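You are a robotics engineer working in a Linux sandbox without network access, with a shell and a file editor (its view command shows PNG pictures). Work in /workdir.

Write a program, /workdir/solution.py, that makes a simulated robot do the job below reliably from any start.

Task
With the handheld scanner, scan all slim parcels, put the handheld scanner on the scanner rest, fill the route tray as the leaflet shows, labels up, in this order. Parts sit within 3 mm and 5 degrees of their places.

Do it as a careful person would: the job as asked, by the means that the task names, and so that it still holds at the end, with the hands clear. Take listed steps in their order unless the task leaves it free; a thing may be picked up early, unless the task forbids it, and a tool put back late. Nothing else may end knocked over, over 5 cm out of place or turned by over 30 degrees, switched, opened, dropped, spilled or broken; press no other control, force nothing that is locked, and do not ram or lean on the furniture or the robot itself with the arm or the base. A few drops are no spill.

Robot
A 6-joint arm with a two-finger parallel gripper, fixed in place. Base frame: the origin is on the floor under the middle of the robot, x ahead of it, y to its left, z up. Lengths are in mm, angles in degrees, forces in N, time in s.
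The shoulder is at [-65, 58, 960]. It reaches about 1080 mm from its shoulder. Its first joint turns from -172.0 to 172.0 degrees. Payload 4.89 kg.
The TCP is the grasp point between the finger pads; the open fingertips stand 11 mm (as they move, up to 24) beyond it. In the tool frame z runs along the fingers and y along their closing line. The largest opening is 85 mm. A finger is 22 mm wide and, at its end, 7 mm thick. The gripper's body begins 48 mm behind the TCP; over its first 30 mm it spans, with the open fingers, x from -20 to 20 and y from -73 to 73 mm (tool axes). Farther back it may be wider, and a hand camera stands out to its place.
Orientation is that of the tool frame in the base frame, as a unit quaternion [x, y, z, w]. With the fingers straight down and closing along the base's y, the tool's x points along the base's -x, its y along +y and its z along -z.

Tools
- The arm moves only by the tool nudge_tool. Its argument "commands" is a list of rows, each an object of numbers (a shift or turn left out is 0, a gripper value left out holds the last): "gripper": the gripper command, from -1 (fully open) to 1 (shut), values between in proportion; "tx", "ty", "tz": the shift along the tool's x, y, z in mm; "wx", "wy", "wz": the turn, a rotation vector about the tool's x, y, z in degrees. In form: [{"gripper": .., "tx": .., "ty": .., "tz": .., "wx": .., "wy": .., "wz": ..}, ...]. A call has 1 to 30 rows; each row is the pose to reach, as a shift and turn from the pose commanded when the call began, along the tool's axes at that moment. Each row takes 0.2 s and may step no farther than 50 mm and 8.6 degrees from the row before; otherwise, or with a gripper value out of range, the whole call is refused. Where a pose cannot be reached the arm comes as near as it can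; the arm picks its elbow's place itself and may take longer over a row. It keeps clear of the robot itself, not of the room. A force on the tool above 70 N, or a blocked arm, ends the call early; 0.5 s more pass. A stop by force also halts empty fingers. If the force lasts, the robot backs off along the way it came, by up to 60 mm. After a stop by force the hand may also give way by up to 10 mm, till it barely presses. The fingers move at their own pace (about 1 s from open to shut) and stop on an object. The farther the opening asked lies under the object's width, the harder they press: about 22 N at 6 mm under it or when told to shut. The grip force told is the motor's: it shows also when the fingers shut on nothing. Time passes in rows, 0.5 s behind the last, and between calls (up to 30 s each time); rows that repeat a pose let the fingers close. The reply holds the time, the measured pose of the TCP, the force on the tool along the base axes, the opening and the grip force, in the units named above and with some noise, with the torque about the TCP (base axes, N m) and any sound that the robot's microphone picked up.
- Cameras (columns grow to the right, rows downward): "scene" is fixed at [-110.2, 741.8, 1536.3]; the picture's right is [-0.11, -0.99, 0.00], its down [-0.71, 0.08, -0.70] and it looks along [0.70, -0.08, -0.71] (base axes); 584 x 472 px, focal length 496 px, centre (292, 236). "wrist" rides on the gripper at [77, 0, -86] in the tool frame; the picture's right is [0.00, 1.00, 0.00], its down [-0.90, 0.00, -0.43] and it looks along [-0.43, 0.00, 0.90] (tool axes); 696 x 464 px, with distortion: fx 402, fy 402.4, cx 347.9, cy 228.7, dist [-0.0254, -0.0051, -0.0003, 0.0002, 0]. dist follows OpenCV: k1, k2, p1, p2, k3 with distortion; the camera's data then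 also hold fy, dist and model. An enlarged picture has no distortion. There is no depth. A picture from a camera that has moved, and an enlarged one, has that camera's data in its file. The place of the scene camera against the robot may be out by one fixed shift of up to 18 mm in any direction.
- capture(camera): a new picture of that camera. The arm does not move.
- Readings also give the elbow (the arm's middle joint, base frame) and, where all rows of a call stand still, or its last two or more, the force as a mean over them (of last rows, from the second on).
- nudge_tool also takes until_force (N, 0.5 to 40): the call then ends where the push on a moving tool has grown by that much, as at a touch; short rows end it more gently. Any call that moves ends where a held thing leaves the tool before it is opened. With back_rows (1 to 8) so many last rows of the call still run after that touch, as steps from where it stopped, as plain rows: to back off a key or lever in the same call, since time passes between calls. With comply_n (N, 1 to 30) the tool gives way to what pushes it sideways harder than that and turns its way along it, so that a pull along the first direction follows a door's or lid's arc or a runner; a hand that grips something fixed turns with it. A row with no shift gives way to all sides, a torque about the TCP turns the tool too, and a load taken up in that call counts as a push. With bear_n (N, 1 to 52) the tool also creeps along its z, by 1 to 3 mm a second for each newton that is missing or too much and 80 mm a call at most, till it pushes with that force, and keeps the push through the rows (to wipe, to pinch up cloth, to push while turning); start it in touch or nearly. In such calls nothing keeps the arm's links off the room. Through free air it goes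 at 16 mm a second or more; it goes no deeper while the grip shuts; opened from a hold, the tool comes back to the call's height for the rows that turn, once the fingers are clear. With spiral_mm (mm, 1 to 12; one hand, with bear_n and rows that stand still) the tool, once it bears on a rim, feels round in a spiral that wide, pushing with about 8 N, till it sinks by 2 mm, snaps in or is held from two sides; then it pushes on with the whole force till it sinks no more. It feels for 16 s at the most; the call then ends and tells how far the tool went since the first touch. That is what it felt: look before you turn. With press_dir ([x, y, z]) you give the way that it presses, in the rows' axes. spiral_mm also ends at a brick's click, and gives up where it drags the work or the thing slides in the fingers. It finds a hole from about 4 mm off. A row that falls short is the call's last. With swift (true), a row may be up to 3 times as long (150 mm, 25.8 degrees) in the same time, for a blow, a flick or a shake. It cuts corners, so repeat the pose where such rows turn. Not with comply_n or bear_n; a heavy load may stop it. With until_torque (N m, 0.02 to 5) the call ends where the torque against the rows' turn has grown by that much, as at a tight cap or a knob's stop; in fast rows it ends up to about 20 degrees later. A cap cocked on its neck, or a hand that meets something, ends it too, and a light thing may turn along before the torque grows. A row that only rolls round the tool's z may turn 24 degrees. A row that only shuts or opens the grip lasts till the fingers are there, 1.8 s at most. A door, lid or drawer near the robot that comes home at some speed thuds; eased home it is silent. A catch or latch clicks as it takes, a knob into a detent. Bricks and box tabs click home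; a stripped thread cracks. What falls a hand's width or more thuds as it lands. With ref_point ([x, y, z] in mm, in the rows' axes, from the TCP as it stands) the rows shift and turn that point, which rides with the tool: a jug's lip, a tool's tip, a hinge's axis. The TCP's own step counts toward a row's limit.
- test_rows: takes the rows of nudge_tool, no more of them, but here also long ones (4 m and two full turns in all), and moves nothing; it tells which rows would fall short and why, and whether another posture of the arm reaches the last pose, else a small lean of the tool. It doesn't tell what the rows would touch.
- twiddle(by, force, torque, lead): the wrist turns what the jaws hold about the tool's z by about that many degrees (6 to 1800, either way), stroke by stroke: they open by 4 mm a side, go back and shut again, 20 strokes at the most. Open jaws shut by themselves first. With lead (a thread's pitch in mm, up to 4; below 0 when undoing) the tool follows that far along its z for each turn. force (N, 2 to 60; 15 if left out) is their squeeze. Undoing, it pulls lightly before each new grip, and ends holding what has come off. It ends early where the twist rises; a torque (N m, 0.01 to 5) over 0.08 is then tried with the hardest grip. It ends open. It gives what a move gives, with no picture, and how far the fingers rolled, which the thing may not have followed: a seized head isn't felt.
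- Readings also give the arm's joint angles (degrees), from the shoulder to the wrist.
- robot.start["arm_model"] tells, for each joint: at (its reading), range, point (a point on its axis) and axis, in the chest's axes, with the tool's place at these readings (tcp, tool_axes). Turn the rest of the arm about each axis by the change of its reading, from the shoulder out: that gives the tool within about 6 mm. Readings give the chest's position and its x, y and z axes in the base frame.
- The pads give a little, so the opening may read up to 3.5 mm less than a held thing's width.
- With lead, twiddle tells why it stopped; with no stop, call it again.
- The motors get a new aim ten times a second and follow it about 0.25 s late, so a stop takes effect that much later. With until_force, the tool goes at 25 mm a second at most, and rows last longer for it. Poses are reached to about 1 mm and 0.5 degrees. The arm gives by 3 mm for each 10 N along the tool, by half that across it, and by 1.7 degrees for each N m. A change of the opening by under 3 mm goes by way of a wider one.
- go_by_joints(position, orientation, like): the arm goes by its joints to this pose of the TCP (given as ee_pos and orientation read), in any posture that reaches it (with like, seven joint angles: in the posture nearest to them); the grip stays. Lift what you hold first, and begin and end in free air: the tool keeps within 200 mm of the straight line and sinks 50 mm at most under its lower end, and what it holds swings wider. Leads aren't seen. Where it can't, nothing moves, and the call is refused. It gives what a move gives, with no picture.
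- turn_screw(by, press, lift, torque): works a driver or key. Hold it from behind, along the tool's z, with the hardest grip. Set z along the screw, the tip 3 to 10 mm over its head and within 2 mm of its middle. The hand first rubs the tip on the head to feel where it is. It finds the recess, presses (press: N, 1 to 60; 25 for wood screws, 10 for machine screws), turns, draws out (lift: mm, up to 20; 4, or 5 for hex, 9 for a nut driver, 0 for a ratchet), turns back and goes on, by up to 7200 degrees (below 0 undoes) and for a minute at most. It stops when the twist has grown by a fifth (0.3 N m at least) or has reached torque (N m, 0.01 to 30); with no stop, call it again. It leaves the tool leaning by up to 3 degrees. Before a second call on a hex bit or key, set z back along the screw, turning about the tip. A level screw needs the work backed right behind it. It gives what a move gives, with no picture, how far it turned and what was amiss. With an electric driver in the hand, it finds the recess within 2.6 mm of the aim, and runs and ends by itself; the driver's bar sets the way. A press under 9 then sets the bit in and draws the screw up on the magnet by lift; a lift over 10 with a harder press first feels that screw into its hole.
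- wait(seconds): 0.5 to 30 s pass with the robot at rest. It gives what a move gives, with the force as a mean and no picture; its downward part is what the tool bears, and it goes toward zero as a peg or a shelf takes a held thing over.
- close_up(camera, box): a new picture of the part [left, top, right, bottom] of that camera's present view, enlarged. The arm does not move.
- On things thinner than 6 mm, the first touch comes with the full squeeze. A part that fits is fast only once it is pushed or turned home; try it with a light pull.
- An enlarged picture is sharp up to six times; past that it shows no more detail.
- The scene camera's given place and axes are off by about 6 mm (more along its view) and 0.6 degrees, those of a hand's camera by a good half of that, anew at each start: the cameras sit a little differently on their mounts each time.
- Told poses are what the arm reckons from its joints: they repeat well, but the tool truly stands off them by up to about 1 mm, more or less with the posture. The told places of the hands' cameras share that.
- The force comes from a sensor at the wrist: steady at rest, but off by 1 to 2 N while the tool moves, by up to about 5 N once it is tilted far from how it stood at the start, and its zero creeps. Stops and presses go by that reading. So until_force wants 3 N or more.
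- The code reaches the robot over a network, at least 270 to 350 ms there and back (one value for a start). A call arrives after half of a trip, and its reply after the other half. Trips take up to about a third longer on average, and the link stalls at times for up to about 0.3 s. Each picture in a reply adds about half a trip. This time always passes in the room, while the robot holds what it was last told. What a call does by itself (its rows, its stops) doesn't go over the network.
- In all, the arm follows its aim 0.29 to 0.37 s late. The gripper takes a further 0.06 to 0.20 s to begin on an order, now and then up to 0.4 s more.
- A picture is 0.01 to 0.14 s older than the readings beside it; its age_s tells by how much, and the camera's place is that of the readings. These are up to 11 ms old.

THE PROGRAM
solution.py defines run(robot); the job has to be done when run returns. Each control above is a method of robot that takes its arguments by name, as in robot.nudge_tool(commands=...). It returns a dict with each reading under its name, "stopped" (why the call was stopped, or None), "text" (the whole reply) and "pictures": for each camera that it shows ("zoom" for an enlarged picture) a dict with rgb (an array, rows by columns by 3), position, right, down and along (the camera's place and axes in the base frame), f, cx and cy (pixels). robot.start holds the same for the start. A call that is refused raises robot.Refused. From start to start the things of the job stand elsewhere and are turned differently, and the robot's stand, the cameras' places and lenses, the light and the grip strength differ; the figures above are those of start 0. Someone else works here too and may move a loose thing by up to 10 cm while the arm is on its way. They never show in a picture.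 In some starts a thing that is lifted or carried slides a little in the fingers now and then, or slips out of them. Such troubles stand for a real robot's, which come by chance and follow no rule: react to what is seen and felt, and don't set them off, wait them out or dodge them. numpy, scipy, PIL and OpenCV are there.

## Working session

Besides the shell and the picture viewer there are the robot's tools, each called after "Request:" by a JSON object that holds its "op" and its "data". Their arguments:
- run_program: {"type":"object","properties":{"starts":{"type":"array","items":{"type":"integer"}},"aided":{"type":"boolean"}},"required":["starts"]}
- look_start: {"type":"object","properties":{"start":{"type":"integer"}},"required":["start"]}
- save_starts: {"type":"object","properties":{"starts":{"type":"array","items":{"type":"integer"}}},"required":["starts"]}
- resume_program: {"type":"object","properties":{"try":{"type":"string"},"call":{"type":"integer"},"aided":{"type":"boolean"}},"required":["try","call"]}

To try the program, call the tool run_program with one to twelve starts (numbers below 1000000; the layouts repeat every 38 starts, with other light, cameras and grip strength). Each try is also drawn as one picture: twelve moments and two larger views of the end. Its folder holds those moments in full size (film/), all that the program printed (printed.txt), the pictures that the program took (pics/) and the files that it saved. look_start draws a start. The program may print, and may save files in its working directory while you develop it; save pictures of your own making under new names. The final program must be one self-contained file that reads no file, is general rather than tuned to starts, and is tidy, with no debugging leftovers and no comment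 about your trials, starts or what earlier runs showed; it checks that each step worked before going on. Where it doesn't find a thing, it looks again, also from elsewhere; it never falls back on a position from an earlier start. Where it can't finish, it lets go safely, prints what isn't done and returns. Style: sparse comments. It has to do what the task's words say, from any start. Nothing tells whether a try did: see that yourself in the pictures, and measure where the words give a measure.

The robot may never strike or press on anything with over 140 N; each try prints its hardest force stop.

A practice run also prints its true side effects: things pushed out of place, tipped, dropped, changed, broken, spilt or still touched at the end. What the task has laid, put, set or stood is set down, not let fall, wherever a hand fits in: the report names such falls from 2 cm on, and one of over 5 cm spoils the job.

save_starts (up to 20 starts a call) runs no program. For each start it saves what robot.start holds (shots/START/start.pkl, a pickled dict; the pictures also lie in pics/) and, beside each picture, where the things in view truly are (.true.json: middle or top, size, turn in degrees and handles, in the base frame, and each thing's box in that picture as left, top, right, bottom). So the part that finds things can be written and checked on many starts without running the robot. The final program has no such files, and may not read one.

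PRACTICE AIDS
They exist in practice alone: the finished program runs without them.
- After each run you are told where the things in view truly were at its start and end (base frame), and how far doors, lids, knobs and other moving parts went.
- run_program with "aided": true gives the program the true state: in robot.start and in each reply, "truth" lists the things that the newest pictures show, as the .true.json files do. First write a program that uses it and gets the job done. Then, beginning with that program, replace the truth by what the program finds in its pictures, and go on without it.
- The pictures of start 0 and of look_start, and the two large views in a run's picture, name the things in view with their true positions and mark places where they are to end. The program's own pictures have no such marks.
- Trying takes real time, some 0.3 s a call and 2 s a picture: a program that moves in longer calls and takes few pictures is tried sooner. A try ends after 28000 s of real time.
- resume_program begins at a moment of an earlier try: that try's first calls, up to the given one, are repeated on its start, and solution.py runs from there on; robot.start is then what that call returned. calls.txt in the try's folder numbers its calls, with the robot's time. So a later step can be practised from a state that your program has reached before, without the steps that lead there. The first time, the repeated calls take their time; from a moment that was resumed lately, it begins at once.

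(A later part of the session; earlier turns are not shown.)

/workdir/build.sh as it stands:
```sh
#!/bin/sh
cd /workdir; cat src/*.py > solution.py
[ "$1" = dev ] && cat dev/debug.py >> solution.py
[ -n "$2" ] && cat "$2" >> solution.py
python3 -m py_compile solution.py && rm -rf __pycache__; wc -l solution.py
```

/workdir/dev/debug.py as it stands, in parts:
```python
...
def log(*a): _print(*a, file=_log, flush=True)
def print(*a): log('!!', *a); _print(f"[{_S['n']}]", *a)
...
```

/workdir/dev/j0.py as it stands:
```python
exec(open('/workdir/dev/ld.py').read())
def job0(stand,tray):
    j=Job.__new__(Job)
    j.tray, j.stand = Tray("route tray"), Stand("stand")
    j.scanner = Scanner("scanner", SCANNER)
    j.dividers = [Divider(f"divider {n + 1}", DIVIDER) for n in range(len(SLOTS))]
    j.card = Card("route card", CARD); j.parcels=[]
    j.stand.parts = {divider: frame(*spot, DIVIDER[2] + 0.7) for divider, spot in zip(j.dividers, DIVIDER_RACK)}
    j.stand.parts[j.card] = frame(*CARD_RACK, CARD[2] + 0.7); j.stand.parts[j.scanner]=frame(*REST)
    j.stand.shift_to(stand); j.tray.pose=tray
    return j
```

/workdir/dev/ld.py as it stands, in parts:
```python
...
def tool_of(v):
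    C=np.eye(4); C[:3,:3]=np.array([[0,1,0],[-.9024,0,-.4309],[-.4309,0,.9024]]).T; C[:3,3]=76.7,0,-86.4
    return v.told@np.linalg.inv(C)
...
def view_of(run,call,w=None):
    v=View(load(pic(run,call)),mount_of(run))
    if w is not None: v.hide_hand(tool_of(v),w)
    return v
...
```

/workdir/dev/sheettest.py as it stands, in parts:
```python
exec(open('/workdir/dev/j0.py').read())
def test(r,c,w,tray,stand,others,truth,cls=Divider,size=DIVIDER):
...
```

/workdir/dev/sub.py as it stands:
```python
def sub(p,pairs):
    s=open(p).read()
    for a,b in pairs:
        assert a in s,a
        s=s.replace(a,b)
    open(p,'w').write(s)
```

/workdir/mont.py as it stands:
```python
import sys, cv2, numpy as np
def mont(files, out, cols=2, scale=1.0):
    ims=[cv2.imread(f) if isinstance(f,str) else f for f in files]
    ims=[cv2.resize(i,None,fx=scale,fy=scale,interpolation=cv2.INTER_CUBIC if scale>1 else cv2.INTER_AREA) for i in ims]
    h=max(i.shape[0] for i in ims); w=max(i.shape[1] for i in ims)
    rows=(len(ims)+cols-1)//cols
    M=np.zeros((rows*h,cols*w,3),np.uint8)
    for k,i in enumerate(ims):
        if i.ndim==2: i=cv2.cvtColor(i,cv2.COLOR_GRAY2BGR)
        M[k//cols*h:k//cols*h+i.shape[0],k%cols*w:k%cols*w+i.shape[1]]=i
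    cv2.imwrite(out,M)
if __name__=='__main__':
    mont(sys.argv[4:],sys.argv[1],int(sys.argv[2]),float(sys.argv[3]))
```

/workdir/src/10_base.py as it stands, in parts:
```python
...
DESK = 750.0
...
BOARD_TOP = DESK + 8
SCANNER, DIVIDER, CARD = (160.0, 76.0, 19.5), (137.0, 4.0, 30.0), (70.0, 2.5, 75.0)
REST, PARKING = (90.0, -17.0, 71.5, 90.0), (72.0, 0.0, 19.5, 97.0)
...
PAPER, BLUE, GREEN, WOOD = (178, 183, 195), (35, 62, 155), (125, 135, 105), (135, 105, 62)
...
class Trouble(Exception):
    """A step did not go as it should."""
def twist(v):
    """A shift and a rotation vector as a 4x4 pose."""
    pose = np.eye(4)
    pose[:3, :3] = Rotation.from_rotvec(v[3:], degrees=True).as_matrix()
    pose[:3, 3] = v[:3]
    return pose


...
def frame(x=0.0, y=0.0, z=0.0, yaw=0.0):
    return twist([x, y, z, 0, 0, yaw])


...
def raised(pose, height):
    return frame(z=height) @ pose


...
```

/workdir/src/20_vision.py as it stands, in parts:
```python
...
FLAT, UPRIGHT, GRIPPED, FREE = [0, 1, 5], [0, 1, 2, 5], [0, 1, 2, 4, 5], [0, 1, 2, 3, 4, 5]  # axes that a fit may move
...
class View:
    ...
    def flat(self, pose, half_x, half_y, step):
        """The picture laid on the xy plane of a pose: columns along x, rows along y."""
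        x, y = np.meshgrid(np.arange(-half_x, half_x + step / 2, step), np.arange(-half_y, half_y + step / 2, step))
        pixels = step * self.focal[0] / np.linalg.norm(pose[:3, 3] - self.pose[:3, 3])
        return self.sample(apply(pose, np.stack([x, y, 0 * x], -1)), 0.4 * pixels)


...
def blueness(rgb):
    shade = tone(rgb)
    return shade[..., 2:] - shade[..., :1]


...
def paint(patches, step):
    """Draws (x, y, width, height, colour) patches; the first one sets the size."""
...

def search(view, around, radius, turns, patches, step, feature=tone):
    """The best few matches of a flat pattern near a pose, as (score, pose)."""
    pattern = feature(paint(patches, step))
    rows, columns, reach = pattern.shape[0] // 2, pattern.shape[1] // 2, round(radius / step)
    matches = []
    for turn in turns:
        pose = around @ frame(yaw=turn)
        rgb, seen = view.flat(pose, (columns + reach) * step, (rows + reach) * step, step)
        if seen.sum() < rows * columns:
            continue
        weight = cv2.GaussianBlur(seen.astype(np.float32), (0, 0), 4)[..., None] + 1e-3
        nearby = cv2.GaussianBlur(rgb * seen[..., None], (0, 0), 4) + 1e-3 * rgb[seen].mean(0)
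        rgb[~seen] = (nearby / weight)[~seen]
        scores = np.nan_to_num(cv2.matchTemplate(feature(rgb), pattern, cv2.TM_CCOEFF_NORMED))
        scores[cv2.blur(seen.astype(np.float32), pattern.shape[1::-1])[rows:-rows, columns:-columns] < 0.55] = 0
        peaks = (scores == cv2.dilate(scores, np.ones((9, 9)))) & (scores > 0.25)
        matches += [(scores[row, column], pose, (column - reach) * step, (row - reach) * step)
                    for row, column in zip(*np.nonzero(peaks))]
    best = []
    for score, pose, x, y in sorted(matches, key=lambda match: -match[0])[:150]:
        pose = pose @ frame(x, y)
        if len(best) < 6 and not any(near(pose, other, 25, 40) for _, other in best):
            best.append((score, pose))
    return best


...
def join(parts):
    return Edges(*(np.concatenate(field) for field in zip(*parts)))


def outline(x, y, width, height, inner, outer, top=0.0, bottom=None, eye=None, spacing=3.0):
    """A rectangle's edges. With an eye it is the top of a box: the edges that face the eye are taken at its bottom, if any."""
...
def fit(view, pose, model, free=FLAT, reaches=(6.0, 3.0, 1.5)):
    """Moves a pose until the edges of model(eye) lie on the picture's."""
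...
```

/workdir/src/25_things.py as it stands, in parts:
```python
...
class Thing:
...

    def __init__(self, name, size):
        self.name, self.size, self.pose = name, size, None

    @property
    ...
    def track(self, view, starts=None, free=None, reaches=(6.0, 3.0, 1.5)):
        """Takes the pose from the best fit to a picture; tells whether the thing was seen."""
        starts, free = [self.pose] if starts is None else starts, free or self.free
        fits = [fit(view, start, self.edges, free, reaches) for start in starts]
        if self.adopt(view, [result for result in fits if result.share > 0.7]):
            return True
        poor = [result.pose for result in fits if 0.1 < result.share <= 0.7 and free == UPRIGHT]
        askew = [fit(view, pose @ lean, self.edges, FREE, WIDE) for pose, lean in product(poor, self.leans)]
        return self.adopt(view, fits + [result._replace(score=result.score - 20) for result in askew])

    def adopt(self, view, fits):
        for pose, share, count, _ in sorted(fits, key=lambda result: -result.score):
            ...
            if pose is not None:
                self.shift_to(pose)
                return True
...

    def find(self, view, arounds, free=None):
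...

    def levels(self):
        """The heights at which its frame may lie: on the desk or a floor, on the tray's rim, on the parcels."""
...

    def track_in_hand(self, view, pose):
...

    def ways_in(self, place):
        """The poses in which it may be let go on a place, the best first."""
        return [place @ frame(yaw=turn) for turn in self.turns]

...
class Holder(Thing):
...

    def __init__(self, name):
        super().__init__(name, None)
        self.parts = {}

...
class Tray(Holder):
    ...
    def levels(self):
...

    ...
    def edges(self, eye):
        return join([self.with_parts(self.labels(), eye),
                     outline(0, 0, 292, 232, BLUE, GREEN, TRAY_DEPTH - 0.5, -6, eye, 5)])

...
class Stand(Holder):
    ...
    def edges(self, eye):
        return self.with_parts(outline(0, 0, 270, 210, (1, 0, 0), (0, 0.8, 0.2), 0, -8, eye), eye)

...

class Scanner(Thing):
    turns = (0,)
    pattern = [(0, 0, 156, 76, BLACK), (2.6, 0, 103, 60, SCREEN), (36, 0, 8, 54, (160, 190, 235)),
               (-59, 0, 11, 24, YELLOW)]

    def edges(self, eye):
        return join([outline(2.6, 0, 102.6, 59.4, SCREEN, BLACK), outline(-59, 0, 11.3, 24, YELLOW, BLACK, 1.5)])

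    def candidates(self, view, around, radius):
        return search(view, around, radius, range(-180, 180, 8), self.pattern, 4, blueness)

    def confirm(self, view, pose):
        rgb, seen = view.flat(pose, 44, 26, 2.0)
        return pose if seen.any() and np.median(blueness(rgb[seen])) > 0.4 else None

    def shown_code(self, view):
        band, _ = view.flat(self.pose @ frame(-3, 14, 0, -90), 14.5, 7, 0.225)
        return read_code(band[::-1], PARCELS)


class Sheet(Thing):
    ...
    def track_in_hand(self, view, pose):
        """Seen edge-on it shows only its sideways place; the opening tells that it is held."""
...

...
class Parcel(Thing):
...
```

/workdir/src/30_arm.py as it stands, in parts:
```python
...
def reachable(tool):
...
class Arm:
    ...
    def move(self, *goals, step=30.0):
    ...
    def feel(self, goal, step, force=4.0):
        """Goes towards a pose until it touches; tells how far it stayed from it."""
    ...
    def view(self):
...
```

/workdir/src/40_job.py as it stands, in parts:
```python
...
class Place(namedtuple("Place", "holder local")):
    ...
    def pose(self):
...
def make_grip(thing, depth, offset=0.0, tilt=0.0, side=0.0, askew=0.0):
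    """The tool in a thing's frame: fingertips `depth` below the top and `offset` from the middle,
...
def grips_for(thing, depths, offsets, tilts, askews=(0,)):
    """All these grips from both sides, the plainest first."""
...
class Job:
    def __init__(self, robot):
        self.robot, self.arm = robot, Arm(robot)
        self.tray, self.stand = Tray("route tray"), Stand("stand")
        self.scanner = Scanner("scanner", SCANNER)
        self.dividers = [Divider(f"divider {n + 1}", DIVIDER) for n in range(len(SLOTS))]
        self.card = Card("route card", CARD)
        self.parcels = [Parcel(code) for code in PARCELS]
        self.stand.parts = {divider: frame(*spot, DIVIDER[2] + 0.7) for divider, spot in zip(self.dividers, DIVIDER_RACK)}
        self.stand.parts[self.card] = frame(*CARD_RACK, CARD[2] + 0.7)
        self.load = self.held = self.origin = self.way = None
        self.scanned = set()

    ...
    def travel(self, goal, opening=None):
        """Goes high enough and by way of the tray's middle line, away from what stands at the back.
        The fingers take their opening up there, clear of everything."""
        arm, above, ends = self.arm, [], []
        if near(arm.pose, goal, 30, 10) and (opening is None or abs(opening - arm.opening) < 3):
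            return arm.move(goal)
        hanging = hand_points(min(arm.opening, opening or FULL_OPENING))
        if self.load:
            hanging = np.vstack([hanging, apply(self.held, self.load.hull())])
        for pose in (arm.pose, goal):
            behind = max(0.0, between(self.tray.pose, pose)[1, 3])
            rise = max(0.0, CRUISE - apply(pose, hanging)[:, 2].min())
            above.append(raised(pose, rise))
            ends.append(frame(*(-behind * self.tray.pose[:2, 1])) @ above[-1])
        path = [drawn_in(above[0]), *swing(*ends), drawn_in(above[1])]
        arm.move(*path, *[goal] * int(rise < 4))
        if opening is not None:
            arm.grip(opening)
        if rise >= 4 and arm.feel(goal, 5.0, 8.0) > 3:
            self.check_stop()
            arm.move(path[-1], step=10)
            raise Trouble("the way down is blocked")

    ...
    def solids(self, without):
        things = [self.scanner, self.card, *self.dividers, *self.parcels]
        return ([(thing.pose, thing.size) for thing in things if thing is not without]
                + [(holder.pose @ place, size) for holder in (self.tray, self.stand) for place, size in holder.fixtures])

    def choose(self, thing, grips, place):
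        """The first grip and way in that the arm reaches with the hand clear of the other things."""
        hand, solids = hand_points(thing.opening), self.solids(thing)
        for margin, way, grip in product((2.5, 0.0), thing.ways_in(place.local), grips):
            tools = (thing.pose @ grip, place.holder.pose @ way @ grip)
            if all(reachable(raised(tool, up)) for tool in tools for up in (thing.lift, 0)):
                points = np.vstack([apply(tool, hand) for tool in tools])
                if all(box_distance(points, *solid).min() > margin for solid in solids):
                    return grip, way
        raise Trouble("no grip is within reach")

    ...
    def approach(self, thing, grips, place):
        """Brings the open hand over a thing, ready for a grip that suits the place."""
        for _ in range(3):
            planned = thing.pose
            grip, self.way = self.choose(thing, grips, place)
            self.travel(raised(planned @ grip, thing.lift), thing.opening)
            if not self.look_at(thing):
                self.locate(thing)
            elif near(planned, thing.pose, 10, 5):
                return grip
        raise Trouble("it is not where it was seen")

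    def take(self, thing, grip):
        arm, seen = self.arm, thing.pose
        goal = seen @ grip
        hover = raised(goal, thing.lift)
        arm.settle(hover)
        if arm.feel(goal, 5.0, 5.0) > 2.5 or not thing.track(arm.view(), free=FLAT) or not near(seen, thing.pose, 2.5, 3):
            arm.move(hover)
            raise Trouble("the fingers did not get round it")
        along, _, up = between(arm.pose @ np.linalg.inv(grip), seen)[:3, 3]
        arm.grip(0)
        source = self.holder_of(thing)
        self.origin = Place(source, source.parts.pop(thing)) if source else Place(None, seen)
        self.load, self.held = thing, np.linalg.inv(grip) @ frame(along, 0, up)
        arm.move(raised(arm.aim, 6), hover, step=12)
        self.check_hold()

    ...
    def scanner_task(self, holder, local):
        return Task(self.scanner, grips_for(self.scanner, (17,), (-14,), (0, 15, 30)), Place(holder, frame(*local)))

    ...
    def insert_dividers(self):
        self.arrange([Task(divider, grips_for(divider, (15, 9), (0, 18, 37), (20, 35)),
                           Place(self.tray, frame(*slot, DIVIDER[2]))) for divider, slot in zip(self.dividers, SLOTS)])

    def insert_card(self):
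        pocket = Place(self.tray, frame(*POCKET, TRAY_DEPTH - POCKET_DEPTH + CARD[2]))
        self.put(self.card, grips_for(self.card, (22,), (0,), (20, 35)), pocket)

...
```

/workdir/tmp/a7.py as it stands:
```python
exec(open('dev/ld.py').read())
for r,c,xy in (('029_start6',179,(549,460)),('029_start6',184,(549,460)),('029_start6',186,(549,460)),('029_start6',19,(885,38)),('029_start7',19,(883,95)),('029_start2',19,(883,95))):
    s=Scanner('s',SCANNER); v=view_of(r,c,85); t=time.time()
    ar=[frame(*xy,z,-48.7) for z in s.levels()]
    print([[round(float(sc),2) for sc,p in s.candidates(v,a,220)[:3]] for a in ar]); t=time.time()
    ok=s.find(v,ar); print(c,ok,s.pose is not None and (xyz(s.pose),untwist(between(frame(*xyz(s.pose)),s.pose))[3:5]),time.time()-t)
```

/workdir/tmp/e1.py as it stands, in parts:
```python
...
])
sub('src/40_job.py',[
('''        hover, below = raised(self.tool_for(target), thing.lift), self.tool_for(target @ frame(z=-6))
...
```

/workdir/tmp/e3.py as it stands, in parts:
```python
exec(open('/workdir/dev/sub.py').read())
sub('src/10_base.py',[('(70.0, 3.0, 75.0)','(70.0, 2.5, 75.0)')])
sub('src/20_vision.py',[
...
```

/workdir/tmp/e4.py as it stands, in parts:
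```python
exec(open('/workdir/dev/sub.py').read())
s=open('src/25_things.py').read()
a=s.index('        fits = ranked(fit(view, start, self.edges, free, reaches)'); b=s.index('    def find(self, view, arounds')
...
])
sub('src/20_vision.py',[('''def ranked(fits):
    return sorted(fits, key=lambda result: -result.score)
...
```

```bash
cd /workdir && cat > dev/scantest.py <<'E'
exec(open('/workdir/dev/ld.py').read())
import re
s=Scanner('s',SCANNER)
def like(v,pose):
    rgb,seen=v.flat(pose,78,38,2.0); pat=paint(s.pattern,2.0)
    out=[]
    for f in (tone,blueness):
        a,b=f(rgb)[seen],f(pat)[seen]; a=a-a.mean(0); b=b-b.mean(0)
        out.append(round(float((a*b).sum()/np.sqrt((a*a).sum()*(b*b).sum())),2))
    return out
for D in sorted(glob.glob('/workdir/runs/'+sys.argv[1])):
    r=D.split('/')[-1]; vals=[]
    for l in open(D+'/log.txt'):
        m=re.search(r'\[(\d+)\] track scanner ok d=\[(.*?)\] share=(\S+) n=(\d+) at \[(.*?)\]',l)
        if not m: continue
        at=[float(x) for x in m[5].split()]
        if at[2]>900 or (r=='029_start6' and int(m[1])>175): continue
        v=view_of(r,int(m[1]),80)
        vals.append((like(v,frame(*at)),m[1],m[3]))
    vals.sort(); print(r,vals[:2],vals[-1],min(v[0][1] for v in vals))
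for c,at in ((184,[645.9 , 578.03, 766.54, -48.39]),(186,[ 568.74,  553.26,  821.33, -138.96]),(188,[403.85,566.45,783.52,-46.44])):
    v=view_of('029_start6',c,85); print(like(v,frame(*at)),fit(v,frame(*at),s.edges,UPRIGHT).share)
print(like(view_of('029_start6',179,85),frame(619.58, 397.28, 798.79,  92.23)@twist([0,0,0,12.33,-13.88,0])))
E
python3 dev/scantest.py '029_*'
```

```text
029_start1 [([0.86, 0.94], '25', '1.00'), ([0.86, 0.94], '37', '1.00')] ([0.97, 0.91], '175', '1.00') 0.83
029_start13 [([0.85, 0.96], '204', '1.00'), ([0.85, 0.96], '28', '1.00')] ([0.97, 0.93], '122', '1.00') 0.83
029_start2 [([0.81, 0.93], '22', '1.00'), ([0.82, 0.93], '19', '1.00')] ([0.96, 0.93], '198', '1.00') 0.78
029_start3 [([0.82, 0.95], '27', '0.98'), ([0.83, 0.94], '22', '1.00')] ([0.96, 0.92], '95', '1.00') 0.82
029_start4 [([0.79, 0.94], '212', '1.00'), ([0.79, 0.94], '23', '1.00')] ([0.96, 0.92], '77', '1.00') 0.82
029_start5 [([0.8, 0.93], '243', '1.00'), ([0.81, 0.93], '22', '1.00')] ([0.96, 0.9], '95', '1.00') 0.79
029_start6 [([0.83, 0.93], '22', '1.00'), ([0.84, 0.92], '19', '1.00')] ([0.97, 0.89], '72', '1.00') 0.77
029_start7 [([0.86, 0.92], '211', '1.00'), ([0.86, 0.92], '22', '1.00')] ([0.97, 0.88], '72', '1.00') 0.74
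[-0.08, 0.74] 0.6333333333333333
[0.02, 0.68] 0.5416666666666666
[0.6, 0.39] 0.5571428571428572
[0.91, 0.86]
```

```bash
cd /workdir && cat > tmp/e5.py <<'E'
exec(open('/workdir/dev/sub.py').read())
sub('src/25_things.py',[
('''        rgb, seen = view.flat(pose, 44, 26, 2.0)
        return pose if seen.any() and np.median(blueness(rgb[seen])) > 0.4 else None
''','''        return pose if all(likeness(view, pose, self.pattern, feature) > 0.55 for feature in (tone, blueness)) else None
''')])
sub('src/20_vision.py',[('''def search(view,''','''def likeness(view, pose, patches, feature):
    """The correlation between a flat pattern and what the picture shows at a pose."""
    pattern = paint(patches, 2.0)
    rgb, seen = view.flat(pose, pattern.shape[1] - 1, pattern.shape[0] - 1, 2.0)
    if seen.sum() < 30:
        return 0.0
    a, b = (values - values.mean(0) for values in (feature(rgb)[seen], feature(pattern)[seen]))
    return np.sum(a * b) / (np.linalg.norm(a) * np.linalg.norm(b) + 1e-6)


def search(view,''')])
E
python3 tmp/e5.py; python3 tmp/a7.py; cat > tmp/a8.py <<'E'
exec(open('/workdir/dev/ld.py').read())
import re
s=Scanner('s',SCANNER); G=np.linalg.inv(make_grip(s,17,18.5,35,180))
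for D in sorted(glob.glob('/workdir/runs/02[79]_*')):
    r=D.split('/')[-1]; vals=[]
    for l in open(D+'/log.txt'):
        m=re.search(r'\[(\d+)\] track scanner ok d=\[(.*?)\] share=(\S+) n=(\d+) at \[(.*?)\]',l)
        if not m: continue
        at=[float(x) for x in m[5].split()]
        if at[2]<=900: continue
        v=view_of(r,int(m[1]),75); ok=s.track_in_hand(v,tool_of(v)@G)
        vals.append((ok,[round(float(likeness(v,s.pose,s.pattern,f)),2) for f in (tone,blueness)]))
    print(r,all(v[0] for v in vals),np.min([v[1] for v in vals],0))
E
python3 tmp/a8.py
```

```text
[[0.77, 0.65, 0.63], [0.75, 0.65, 0.61], [0.65, 0.62, 0.58]]
179 True (array([619.58, 397.28, 798.79,  92.23]), array([ 12.33, -13.88])) 3.6607580184936523
[[0.72, 0.66, 0.66], [0.7, 0.66, 0.64], [0.69, 0.65, 0.65]]
184 False False 3.3582987785339355
[[0.73, 0.68, 0.67], [0.71, 0.68, 0.67], [0.69, 0.67, 0.65]]
186 False False 3.1498546600341797
[[0.73, 0.72, 0.65], [0.82, 0.7, 0.65], [0.91, 0.7, 0.67]]
19 True (array([884.23,  37.42, 829.54,  35.18]), array([0., 0.])) 1.2530937194824219
[[0.73, 0.72, 0.66], [0.78, 0.69, 0.66], [0.88, 0.68, 0.67]]
19 True (array([882.53,  96.32, 829.11,  31.28]), array([0., 0.])) 1.0798346996307373
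[[0.73, 0.71, 0.66], [0.81, 0.69, 0.65], [0.89, 0.7, 0.67]]
19 True (array([887.96,  64.02, 830.52,  43.57]), array([0., 0.])) 1.134117603302002
027_start0 True [0.89 0.85]
027_start11 True [0.91 0.88]
027_start12 True [0.9  0.88]
027_start13 True [0.91 0.89]
027_start8 True [0.89 0.88]
027_start9 True [0.9  0.87]
029_start1 True [0.91 0.87]
029_start13 True [0.91 0.89]
029_start2 True [0.89 0.87]
029_start3 True [0.9  0.87]
029_start4 True [0.9  0.88]
029_start5 True [0.89 0.87]
029_start6 True [0.89 0.85]
029_start7 True [0.9  0.83]
```

```bash
cd /workdir && cat > tmp/e6.py <<'E'
exec(open('/workdir/dev/sub.py').read())
sub('src/25_things.py',[
('''    def ways_in(self, place):
        """The poses in which''','''    def hover(self, grip):
        return self.pose @ frame(z=self.lift) @ grip

    def ways_in(self, place):
        """The poses in which'''),
('''    def __init__(self, name):
        super().__init__(name, None)
''','''    def __init__(self, name, size):
        super().__init__(name, size)
'''),
])
sub('src/10_base.py',[('SCANNER, DIVIDER, CARD =','TRAY, BOARD = (292.0, 232.0, 6.0), (270.0, 210.0, 8.0)\nSCANNER, DIVIDER, CARD =')])
sub('src/25_things.py',[('outline(0, 0, 292, 232, BLUE','outline(0, 0, *TRAY[:2], BLUE'),('outline(0, 0, 270, 210, (1','outline(0, 0, *BOARD[:2], (1')])
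sub('src/40_job.py',[
('Tray("route tray"), Stand("stand")','Tray("route tray", TRAY), Stand("stand", BOARD)'),
('''        things = [self.scanner, self.card, *self.dividers, *self.parcels]
        return ([(thing.pose, thing.size) for thing in things if thing is not without]
''','''        things, holders = [self.scanner, self.card, *self.dividers, *self.parcels], (self.tray, self.stand)
        return ([(thing.pose, thing.size) for thing in things if thing is not without]
                + [(raised(holder.pose, -1), holder.size) for holder in holders] + [(frame(z=DESK - 1), (9999, 9999, 99))]
'''),
('for holder in (self.tray, self.stand) for place, size in holder.fixtures])','for holder in holders for place, size in holder.fixtures])'),
('''            if all(reachable(raised(tool, up)) for tool in tools for up in (thing.lift, 0)):
''','''            if all(map(reachable, [thing.hover(grip), *tools, *(raised(tool, thing.lift) for tool in tools)])):
'''),
('self.travel(raised(planned @ grip, thing.lift), thing.opening)','self.travel(thing.hover(grip), thing.opening)'),
('''        goal = seen @ grip
        hover = raised(goal, thing.lift)
''','''        goal, hover = seen @ grip, thing.hover(grip)
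'''),
('arm.move(raised(arm.aim, 6), hover, step=12)','arm.move(raised(arm.aim, 6), raised(goal, thing.lift), step=12)'),
('grips_for(self.scanner, (17,), (-14,), (0, 15, 30))','grips_for(self.scanner, (17, 12), (-14, -30, -46), (0, 15, 30))'),
])
sub('dev/j0.py',[('Tray("route tray"), Stand("stand")','Tray("route tray", TRAY), Stand("stand", BOARD)')])
E
python3 tmp/e6.py; cat > dev/resume.py <<'E'
# lets the whole program start from a resumed moment
_run = run
def run(robot):
    st = dict(robot.start)
    if 'wrist' not in st.get('pictures', {}):
        st = robot.wait(seconds=0.5); st['pictures'] = robot.capture(camera='wrist')['pictures']
    class R:
        start = st; Refused = robot.Refused
        def __getattr__(s, n): return getattr(robot, n)
    _run(R())
E
cat dev/resume.py > tmp/x.py; cat >> tmp/x.py <<'E'
for _n in ('scan_parcels','insert_dividers','insert_card','place_parcels'): setattr(Job,_n,lambda self: None)
E
./build.sh dev tmp/x.py
```

```text
1287 solution.py
```

Request:
{"op": "resume_program", "data": {"try": "029_start6", "call": 176, "aided": true}}

```text
start 6: the program ran to its end; ended at 620 s after 88 calls; force stops 0; side effects: parcel square was pushed out of place; parcel under was pushed out of place; scanner was dropped, not set down; handheld scanner was let fall 6 cm into its place; picture: runs/030_start6/film.png
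truly, at the start (base frame, mm): handheld scanner middle [885.0, 38.0, 820.0], turned -55.0 degrees; scanner rest top [885.0, 38.0, 810.0], turned -55.0 degrees; slim parcel middle [386.0, 567.0, 783.0], turned -46.0 degrees; slim parcel middle [414.0, 794.0, 780.0], turned -51.0 degrees; slim parcel middle [450.0, 623.0, 785.0], turned 129.0 degrees; slim parcel middle [285.0, 681.0, 781.0], turned -52.0 degrees; slim parcel middle [515.0, 680.0, 782.0], turned -47.0 degrees; slim parcel middle [350.0, 737.0, 784.0], turned 134.0 degrees; white divider middle [746.0, 124.0, 774.0], turned -55.0 degrees; white divider middle [779.0, 147.0, 774.0], turned -55.0 degrees; white divider middle [812.0, 170.0, 774.0], turned -55.0 degrees; white divider middle [844.0, 193.0, 774.0], turned -55.0 degrees; orange route card middle [877.0, 216.0, 796.0], turned -55.0 degrees; grey inbound tray middle [400.0, 680.0, 756.0], turned -49.0 degrees
truly, at the end (base frame, mm): handheld scanner middle [617.0, 400.0, 791.0], turned 2.0 degrees; scanner rest top [885.0, 38.0, 810.0], turned -55.0 degrees; slim parcel middle [386.0, 567.0, 783.0], turned -46.0 degrees; slim parcel middle [414.0, 794.0, 780.0], turned -51.0 degrees; slim parcel middle [450.0, 623.0, 785.0], turned 129.0 degrees; slim parcel middle [285.0, 681.0, 781.0], turned -52.0 degrees; slim parcel middle [515.0, 680.0, 782.0], turned -47.0 degrees; slim parcel middle [350.0, 737.0, 784.0], turned 134.0 degrees; white divider middle [746.0, 124.0, 774.0], turned -55.0 degrees; white divider middle [779.0, 147.0, 774.0], turned -55.0 degrees; white divider middle [812.0, 170.0, 774.0], turned -55.0 degrees; white divider middle [844.0, 193.0, 774.0], turned -55.0 degrees; orange route card middle [877.0, 216.0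, 796.0], turned -55.0 degrees; wooden parts stand middle [846.0, 121.0, 780.0], turned -55.0 degrees; big parcel middle [1140.0, 368.0, 988.0], turned -26.0 degrees
truly, parts that move: front scan key slides from 0 (shut) to 1 (open) mm: -0 at the start, -0 to -0 on the way, -0 at the end; left scan key slides from 0 (shut) to 1 (open) mm: -0 at the start, -0 to -0 on the way, -0 at the end; right scan key slides from 0 (shut) to 1 (open) mm: -0 at the start, -0 to -0 on the way, -0 at the end; scanner power key slides from 0 (shut) to 1 (open) mm: -0 at the start, -0 to -0 on the way, -0 at the end
[63] scanner: no grip is within reach
[67] scanner: no grip is within reach
[71] scanner: no grip is within reach
[75] scanner: no grip is within reach
[79] scanner: no grip is within reach
[81] scanner: no grip is within reach
[83] scanner: no grip is within reach
[85] scanner: no grip is within reach
[85] Stopped: the scanner could not be put in its place. Not done: put the scanner on its rest; insert the dividers; insert the route card; put the parcels in the tray; check that the scanner is still on its rest.
```

```bash
cd /workdir; ./lg 030_start6 0 70 | cut -c1-170 | grep -v "track parcel"
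```

```text
 [4] track route tray ok d=[-3.38 -0.19 -2.31 0.02 -0.19 -0.73] share=0.78 n=451 at [624.29 437.59 753.69 -48.73]
 [18] track route tray ok d=[-3.32 -0.24 -2.07 0.16 -0.12 -0.75] share=0.78 n=449 at [624.29 437.51 753.93 -48.75]
 [32] track route tray ok d=[-3.44 -0.28 -2.22 0.2 -0.21 -0.76] share=0.77 n=442 at [624.18 437.57 753.78 -48.76]
 [42 t=476] calibrate_camera: [ 0.32 0.59 -1.26 -0.23 -0.05 -0.06] tray [626. 438.16 756. -48.63]
 [48] track stand ok d=[-5.39 -0.44 0. 0. -0. -0.83] share=0.88 n=442 at [846.92 121.6 758. -54.47]
 [48] track scanner FAIL d=[ 11.57 10.55 -12.65 2.91 -0.69 7.32] share=0.29 n=71 at [1050.77 253.08 782.85 -8.45]
 [50] track scanner FAIL d=[ 2.34 8.6 -6.58 1.52 -3.6 -1.66] share=0.38 n=78 at [1009.4 218.71 843.19 -17.03]
 [54] track scanner ok d=[ 3.37 12.23 17.92 5.04 12.93 -20.28] share=0.50 n=70 at [1029.42 229.82 822.26 144.38]
 [54 t=516] choose: scanner grip [-10.27 0. -0.23] z [-0.26 0. -0.97] x -1.0 place [ 90. -17. 71.5 0. 0. 90. ]
 [58] track scanner FAIL d=[ -1.19 0.98 3.69 -15.37 5.48 -0.79] share=0.26 n=31 at [1028.41 229.21 826.09 150.96]
 [63] track scanner ok d=[-6.67 5.36 7.35 19.2 2.31 1.75] share=0.46 n=70 at [1143.16 341.58 780.85 92.78]
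!! scanner: no grip is within reach
 [65] track scanner FAIL d=[-6.85 -2. 12.56 -2.52 -0.09 0.13] share=0.33 n=69 at [1108.24 320.08 806.02 -19.74]
 [67] track scanner ok d=[ 5.31 -4.38 4.51 -19.05 -1.24 -2.24] share=0.46 n=74 at [1145.01 349.53 778.01 -87.18]
!! scanner: no grip is within reach
 [69] track scanner FAIL d=[ 8.48 3.1 -20.29 14.46 -5.35 -2.16] share=0.29 n=75 at [1126.57 321.49 801.92 -21.47]
```

View /workdir/runs/030_start6/film.png

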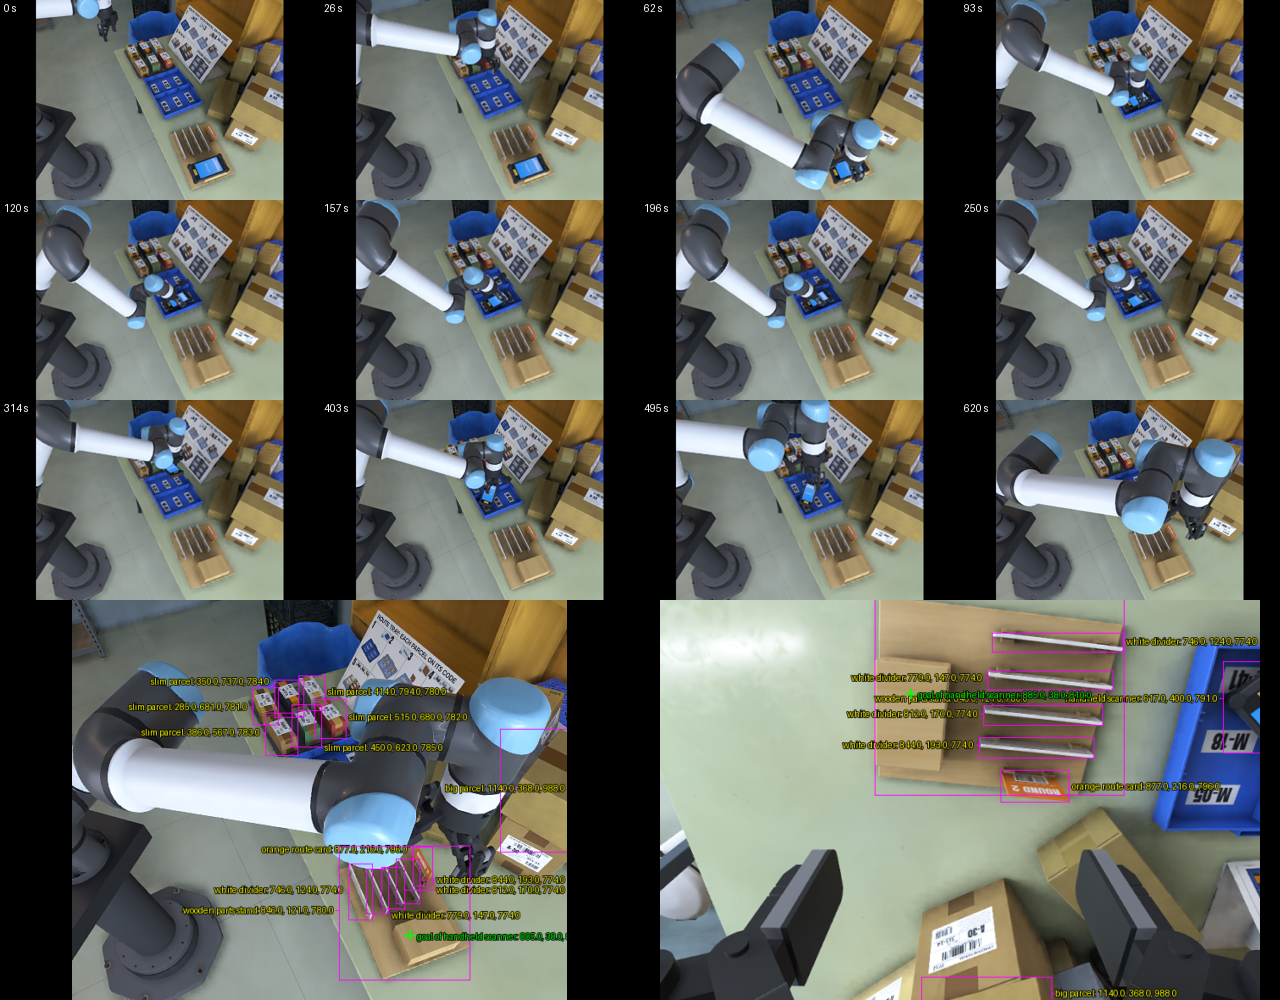

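```bash
cd /workdir && cat > tmp/e7.py <<'E'
exec(open('/workdir/dev/sub.py').read())
sub('src/25_things.py',[
('''        return self.adopt(view, fits + [result._replace(score=result.score - 20) for result in askew])
''','''        return self.adopt(view, fits + [result._replace(score=result.score - 20) for result in askew if result.share > 0.75])
'''),
('''class Scanner(Thing):
    turns = (0,)
''','''class Scanner(Thing):
    least, turns = (0.62, 30), (0,)
'''),
('''        return pose if all(likeness(view, pose, self.pattern, feature) > 0.55 for feature in (tone, blueness)) else None
''','''        screen, seen = view.flat(pose, 44, 26, 2.0)
        alike = all(likeness(view, pose, self.pattern, feature) > 0.55 for feature in (tone, blueness))
        return pose if alike and seen.any() and np.median(blueness(screen[seen])) > 0.4 else None
'''),
])
sub('src/40_job.py',[
('''        arm.move(*path, *[goal] * int(rise < 4))
''','''        if behind > 135:
            arm.move(*path[:-1])
            if arm.feel(path[-1], 5.0, 6.0) > 3:
                arm.move(path[-2], step=10)
                raise Trouble("the way is blocked")
            path = path[-1:]
        arm.move(*path, *[goal] * int(rise < 4))
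''')])
E
python3 tmp/e7.py; cat > tmp/a9.py <<'E'
exec(open('dev/ld.py').read())
import re
for r,cs in (('030_start6',(48,50,54,58,63,65,67,69)),):
  for c in cs:
    s=Scanner('s',SCANNER)
    try: v=view_of(r,c,85)
    except Exception as e: print(c,e); continue
    print(c,s.find(v,[frame(1000,230,z,-48) for z in s.levels()]), [Parcel(k).find(v,[frame(1000,230,z,-48) for z in Parcel(k).levels()]) for k in ('K-14','M-05','K-22')])
E
head -3 runs/030_start6/calls.txt; ls runs/030_start6/pics | wc -l; grep -c capture runs/030_start6/calls.txt; ./build.sh dev tmp/x.py
```

```text
1 0.2 s capture
2 5.3 s nudge_tool
3 5.7 s capture
76
84
1295 solution.py
```

Request:
{"op": "resume_program", "data": {"try": "029_start6", "call": 176, "aided": true}}

```text
start 6: the program ran to its end; ended at 501 s after 53 calls; force stops 0; side effects: none; picture: runs/031_start6/film.png
truly, at the start (base frame, mm): handheld scanner middle [885.0, 38.0, 820.0], turned -55.0 degrees; scanner rest top [885.0, 38.0, 810.0], turned -55.0 degrees; slim parcel middle [386.0, 567.0, 783.0], turned -46.0 degrees; slim parcel middle [414.0, 794.0, 780.0], turned -51.0 degrees; slim parcel middle [450.0, 623.0, 785.0], turned 129.0 degrees; slim parcel middle [285.0, 681.0, 781.0], turned -52.0 degrees; slim parcel middle [515.0, 680.0, 782.0], turned -47.0 degrees; slim parcel middle [350.0, 737.0, 784.0], turned 134.0 degrees; white divider middle [746.0, 124.0, 774.0], turned -55.0 degrees; white divider middle [779.0, 147.0, 774.0], turned -55.0 degrees; white divider middle [812.0, 170.0, 774.0], turned -55.0 degrees; white divider middle [844.0, 193.0, 774.0], turned -55.0 degrees; orange route card middle [877.0, 216.0, 796.0], turned -55.0 degrees; grey inbound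 tray middle [400.0, 680.0, 756.0], turned -49.0 degrees
truly, at the end (base frame, mm): handheld scanner middle [885.0, 38.0, 820.0], turned -55.0 degrees; scanner rest top [885.0, 38.0, 810.0], turned -55.0 degrees; slim parcel middle [386.0, 567.0, 783.0], turned -46.0 degrees; slim parcel middle [285.0, 681.0, 781.0], turned -52.0 degrees; slim parcel middle [350.0, 737.0, 784.0], turned 134.0 degrees; white divider middle [746.0, 124.0, 774.0], turned -55.0 degrees; white divider middle [779.0, 147.0, 774.0], turned -55.0 degrees; white divider middle [812.0, 170.0, 774.0], turned -55.0 degrees; white divider middle [844.0, 193.0, 774.0], turned -55.0 degrees; orange route card middle [877.0, 216.0, 796.0], turned -55.0 degrees; front scan key middle [837.0, 4.0, 829.0], slid to -0.0 (shut 0.0, open 1.0); left scan key middle [873.0, 75.0, 820.0], slid to -0.0 (shut 0.0, open 1.0); wooden parts stand middle [846.0, 121.0, 780.0], turned -55.0 degrees; big parcel middle [1058.0, 297.0, 988.0], turned -21.0 degrees; square parcel middle [1039.0, 299.0, 839.0], turned -15.0 degrees
truly, parts that move: front scan key slides from 0 (shut) to 1 (open) mm: -0 at the start, -0 to -0 on the way, -0 at the end; left scan key slides from 0 (shut) to 1 (open) mm: -0 at the start, -0 to -0 on the way, -0 at the end; right scan key slides from 0 (shut) to 1 (open) mm: -0 at the start, -0 to -0 on the way, -0 at the end; scanner power key slides from 0 (shut) to 1 (open) mm: -0 at the start, -0 to -0 on the way, -0 at the end
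```

```bash
cd /workdir
cat > tmp/e8.py <<'E'
exec(open('/workdir/dev/sub.py').read())
sub('src/40_job.py',[('grips_for(divider, (15, 9), (0, 18, 37), (20, 35))','grips_for(divider, (24, 17, 10), (0, 18, 37), (20, 35))'),
('grips_for(self.card, (22,), (0,), (20, 35))','grips_for(self.card, (38, 22), (0,), (20, 35))')])
E
python3 tmp/e8.py; ./build.sh dev; cat > dev/check.py <<'E'
# summary of a batch from logs: hitches and seat errors
import glob,re,sys,numpy as np
for D in sorted(glob.glob('/workdir/runs/'+sys.argv[1])):
    L=open(D+'/log.txt').read().split('\n'); last={}; low=[]
    for l in L:
        m=re.search(r'sits: (.*?) (True|False) \[(.*?)\]',l)
        if m: last[m[1]]=(m[2],np.array(m[3].split(),float))
        m=re.search(r'\[(\d+)\] track (.*?) (ok|FAIL) d=.* share=(\S+) n=(\d+)',l)
        if m and (m[3]=='FAIL' or float(m[4])<.6): low.append(f'{m[1]}:{m[2].replace("parcel ","")}{"!" if m[3]=="FAIL" else ""}={m[4]}')
    reads=[l.split('aim_at: ')[1] for l in L if 'aim_at' in l]
    print(D.split('/')[-1],'parts',len(last),'bad',[k for k,v in last.items() if v[0]!='True'],'reads',sum(r.split(' -> ')[0]==r.split(' -> ')[1] for r in reads),'/',len(reads),'max xy %.1f'%max([np.hypot(*v[1][:2]) for k,v in last.items() if 'parcel' in k] or [0]))
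    print('    ',' '.join(low[:14]))
E
```

```text
1284 solution.py
```

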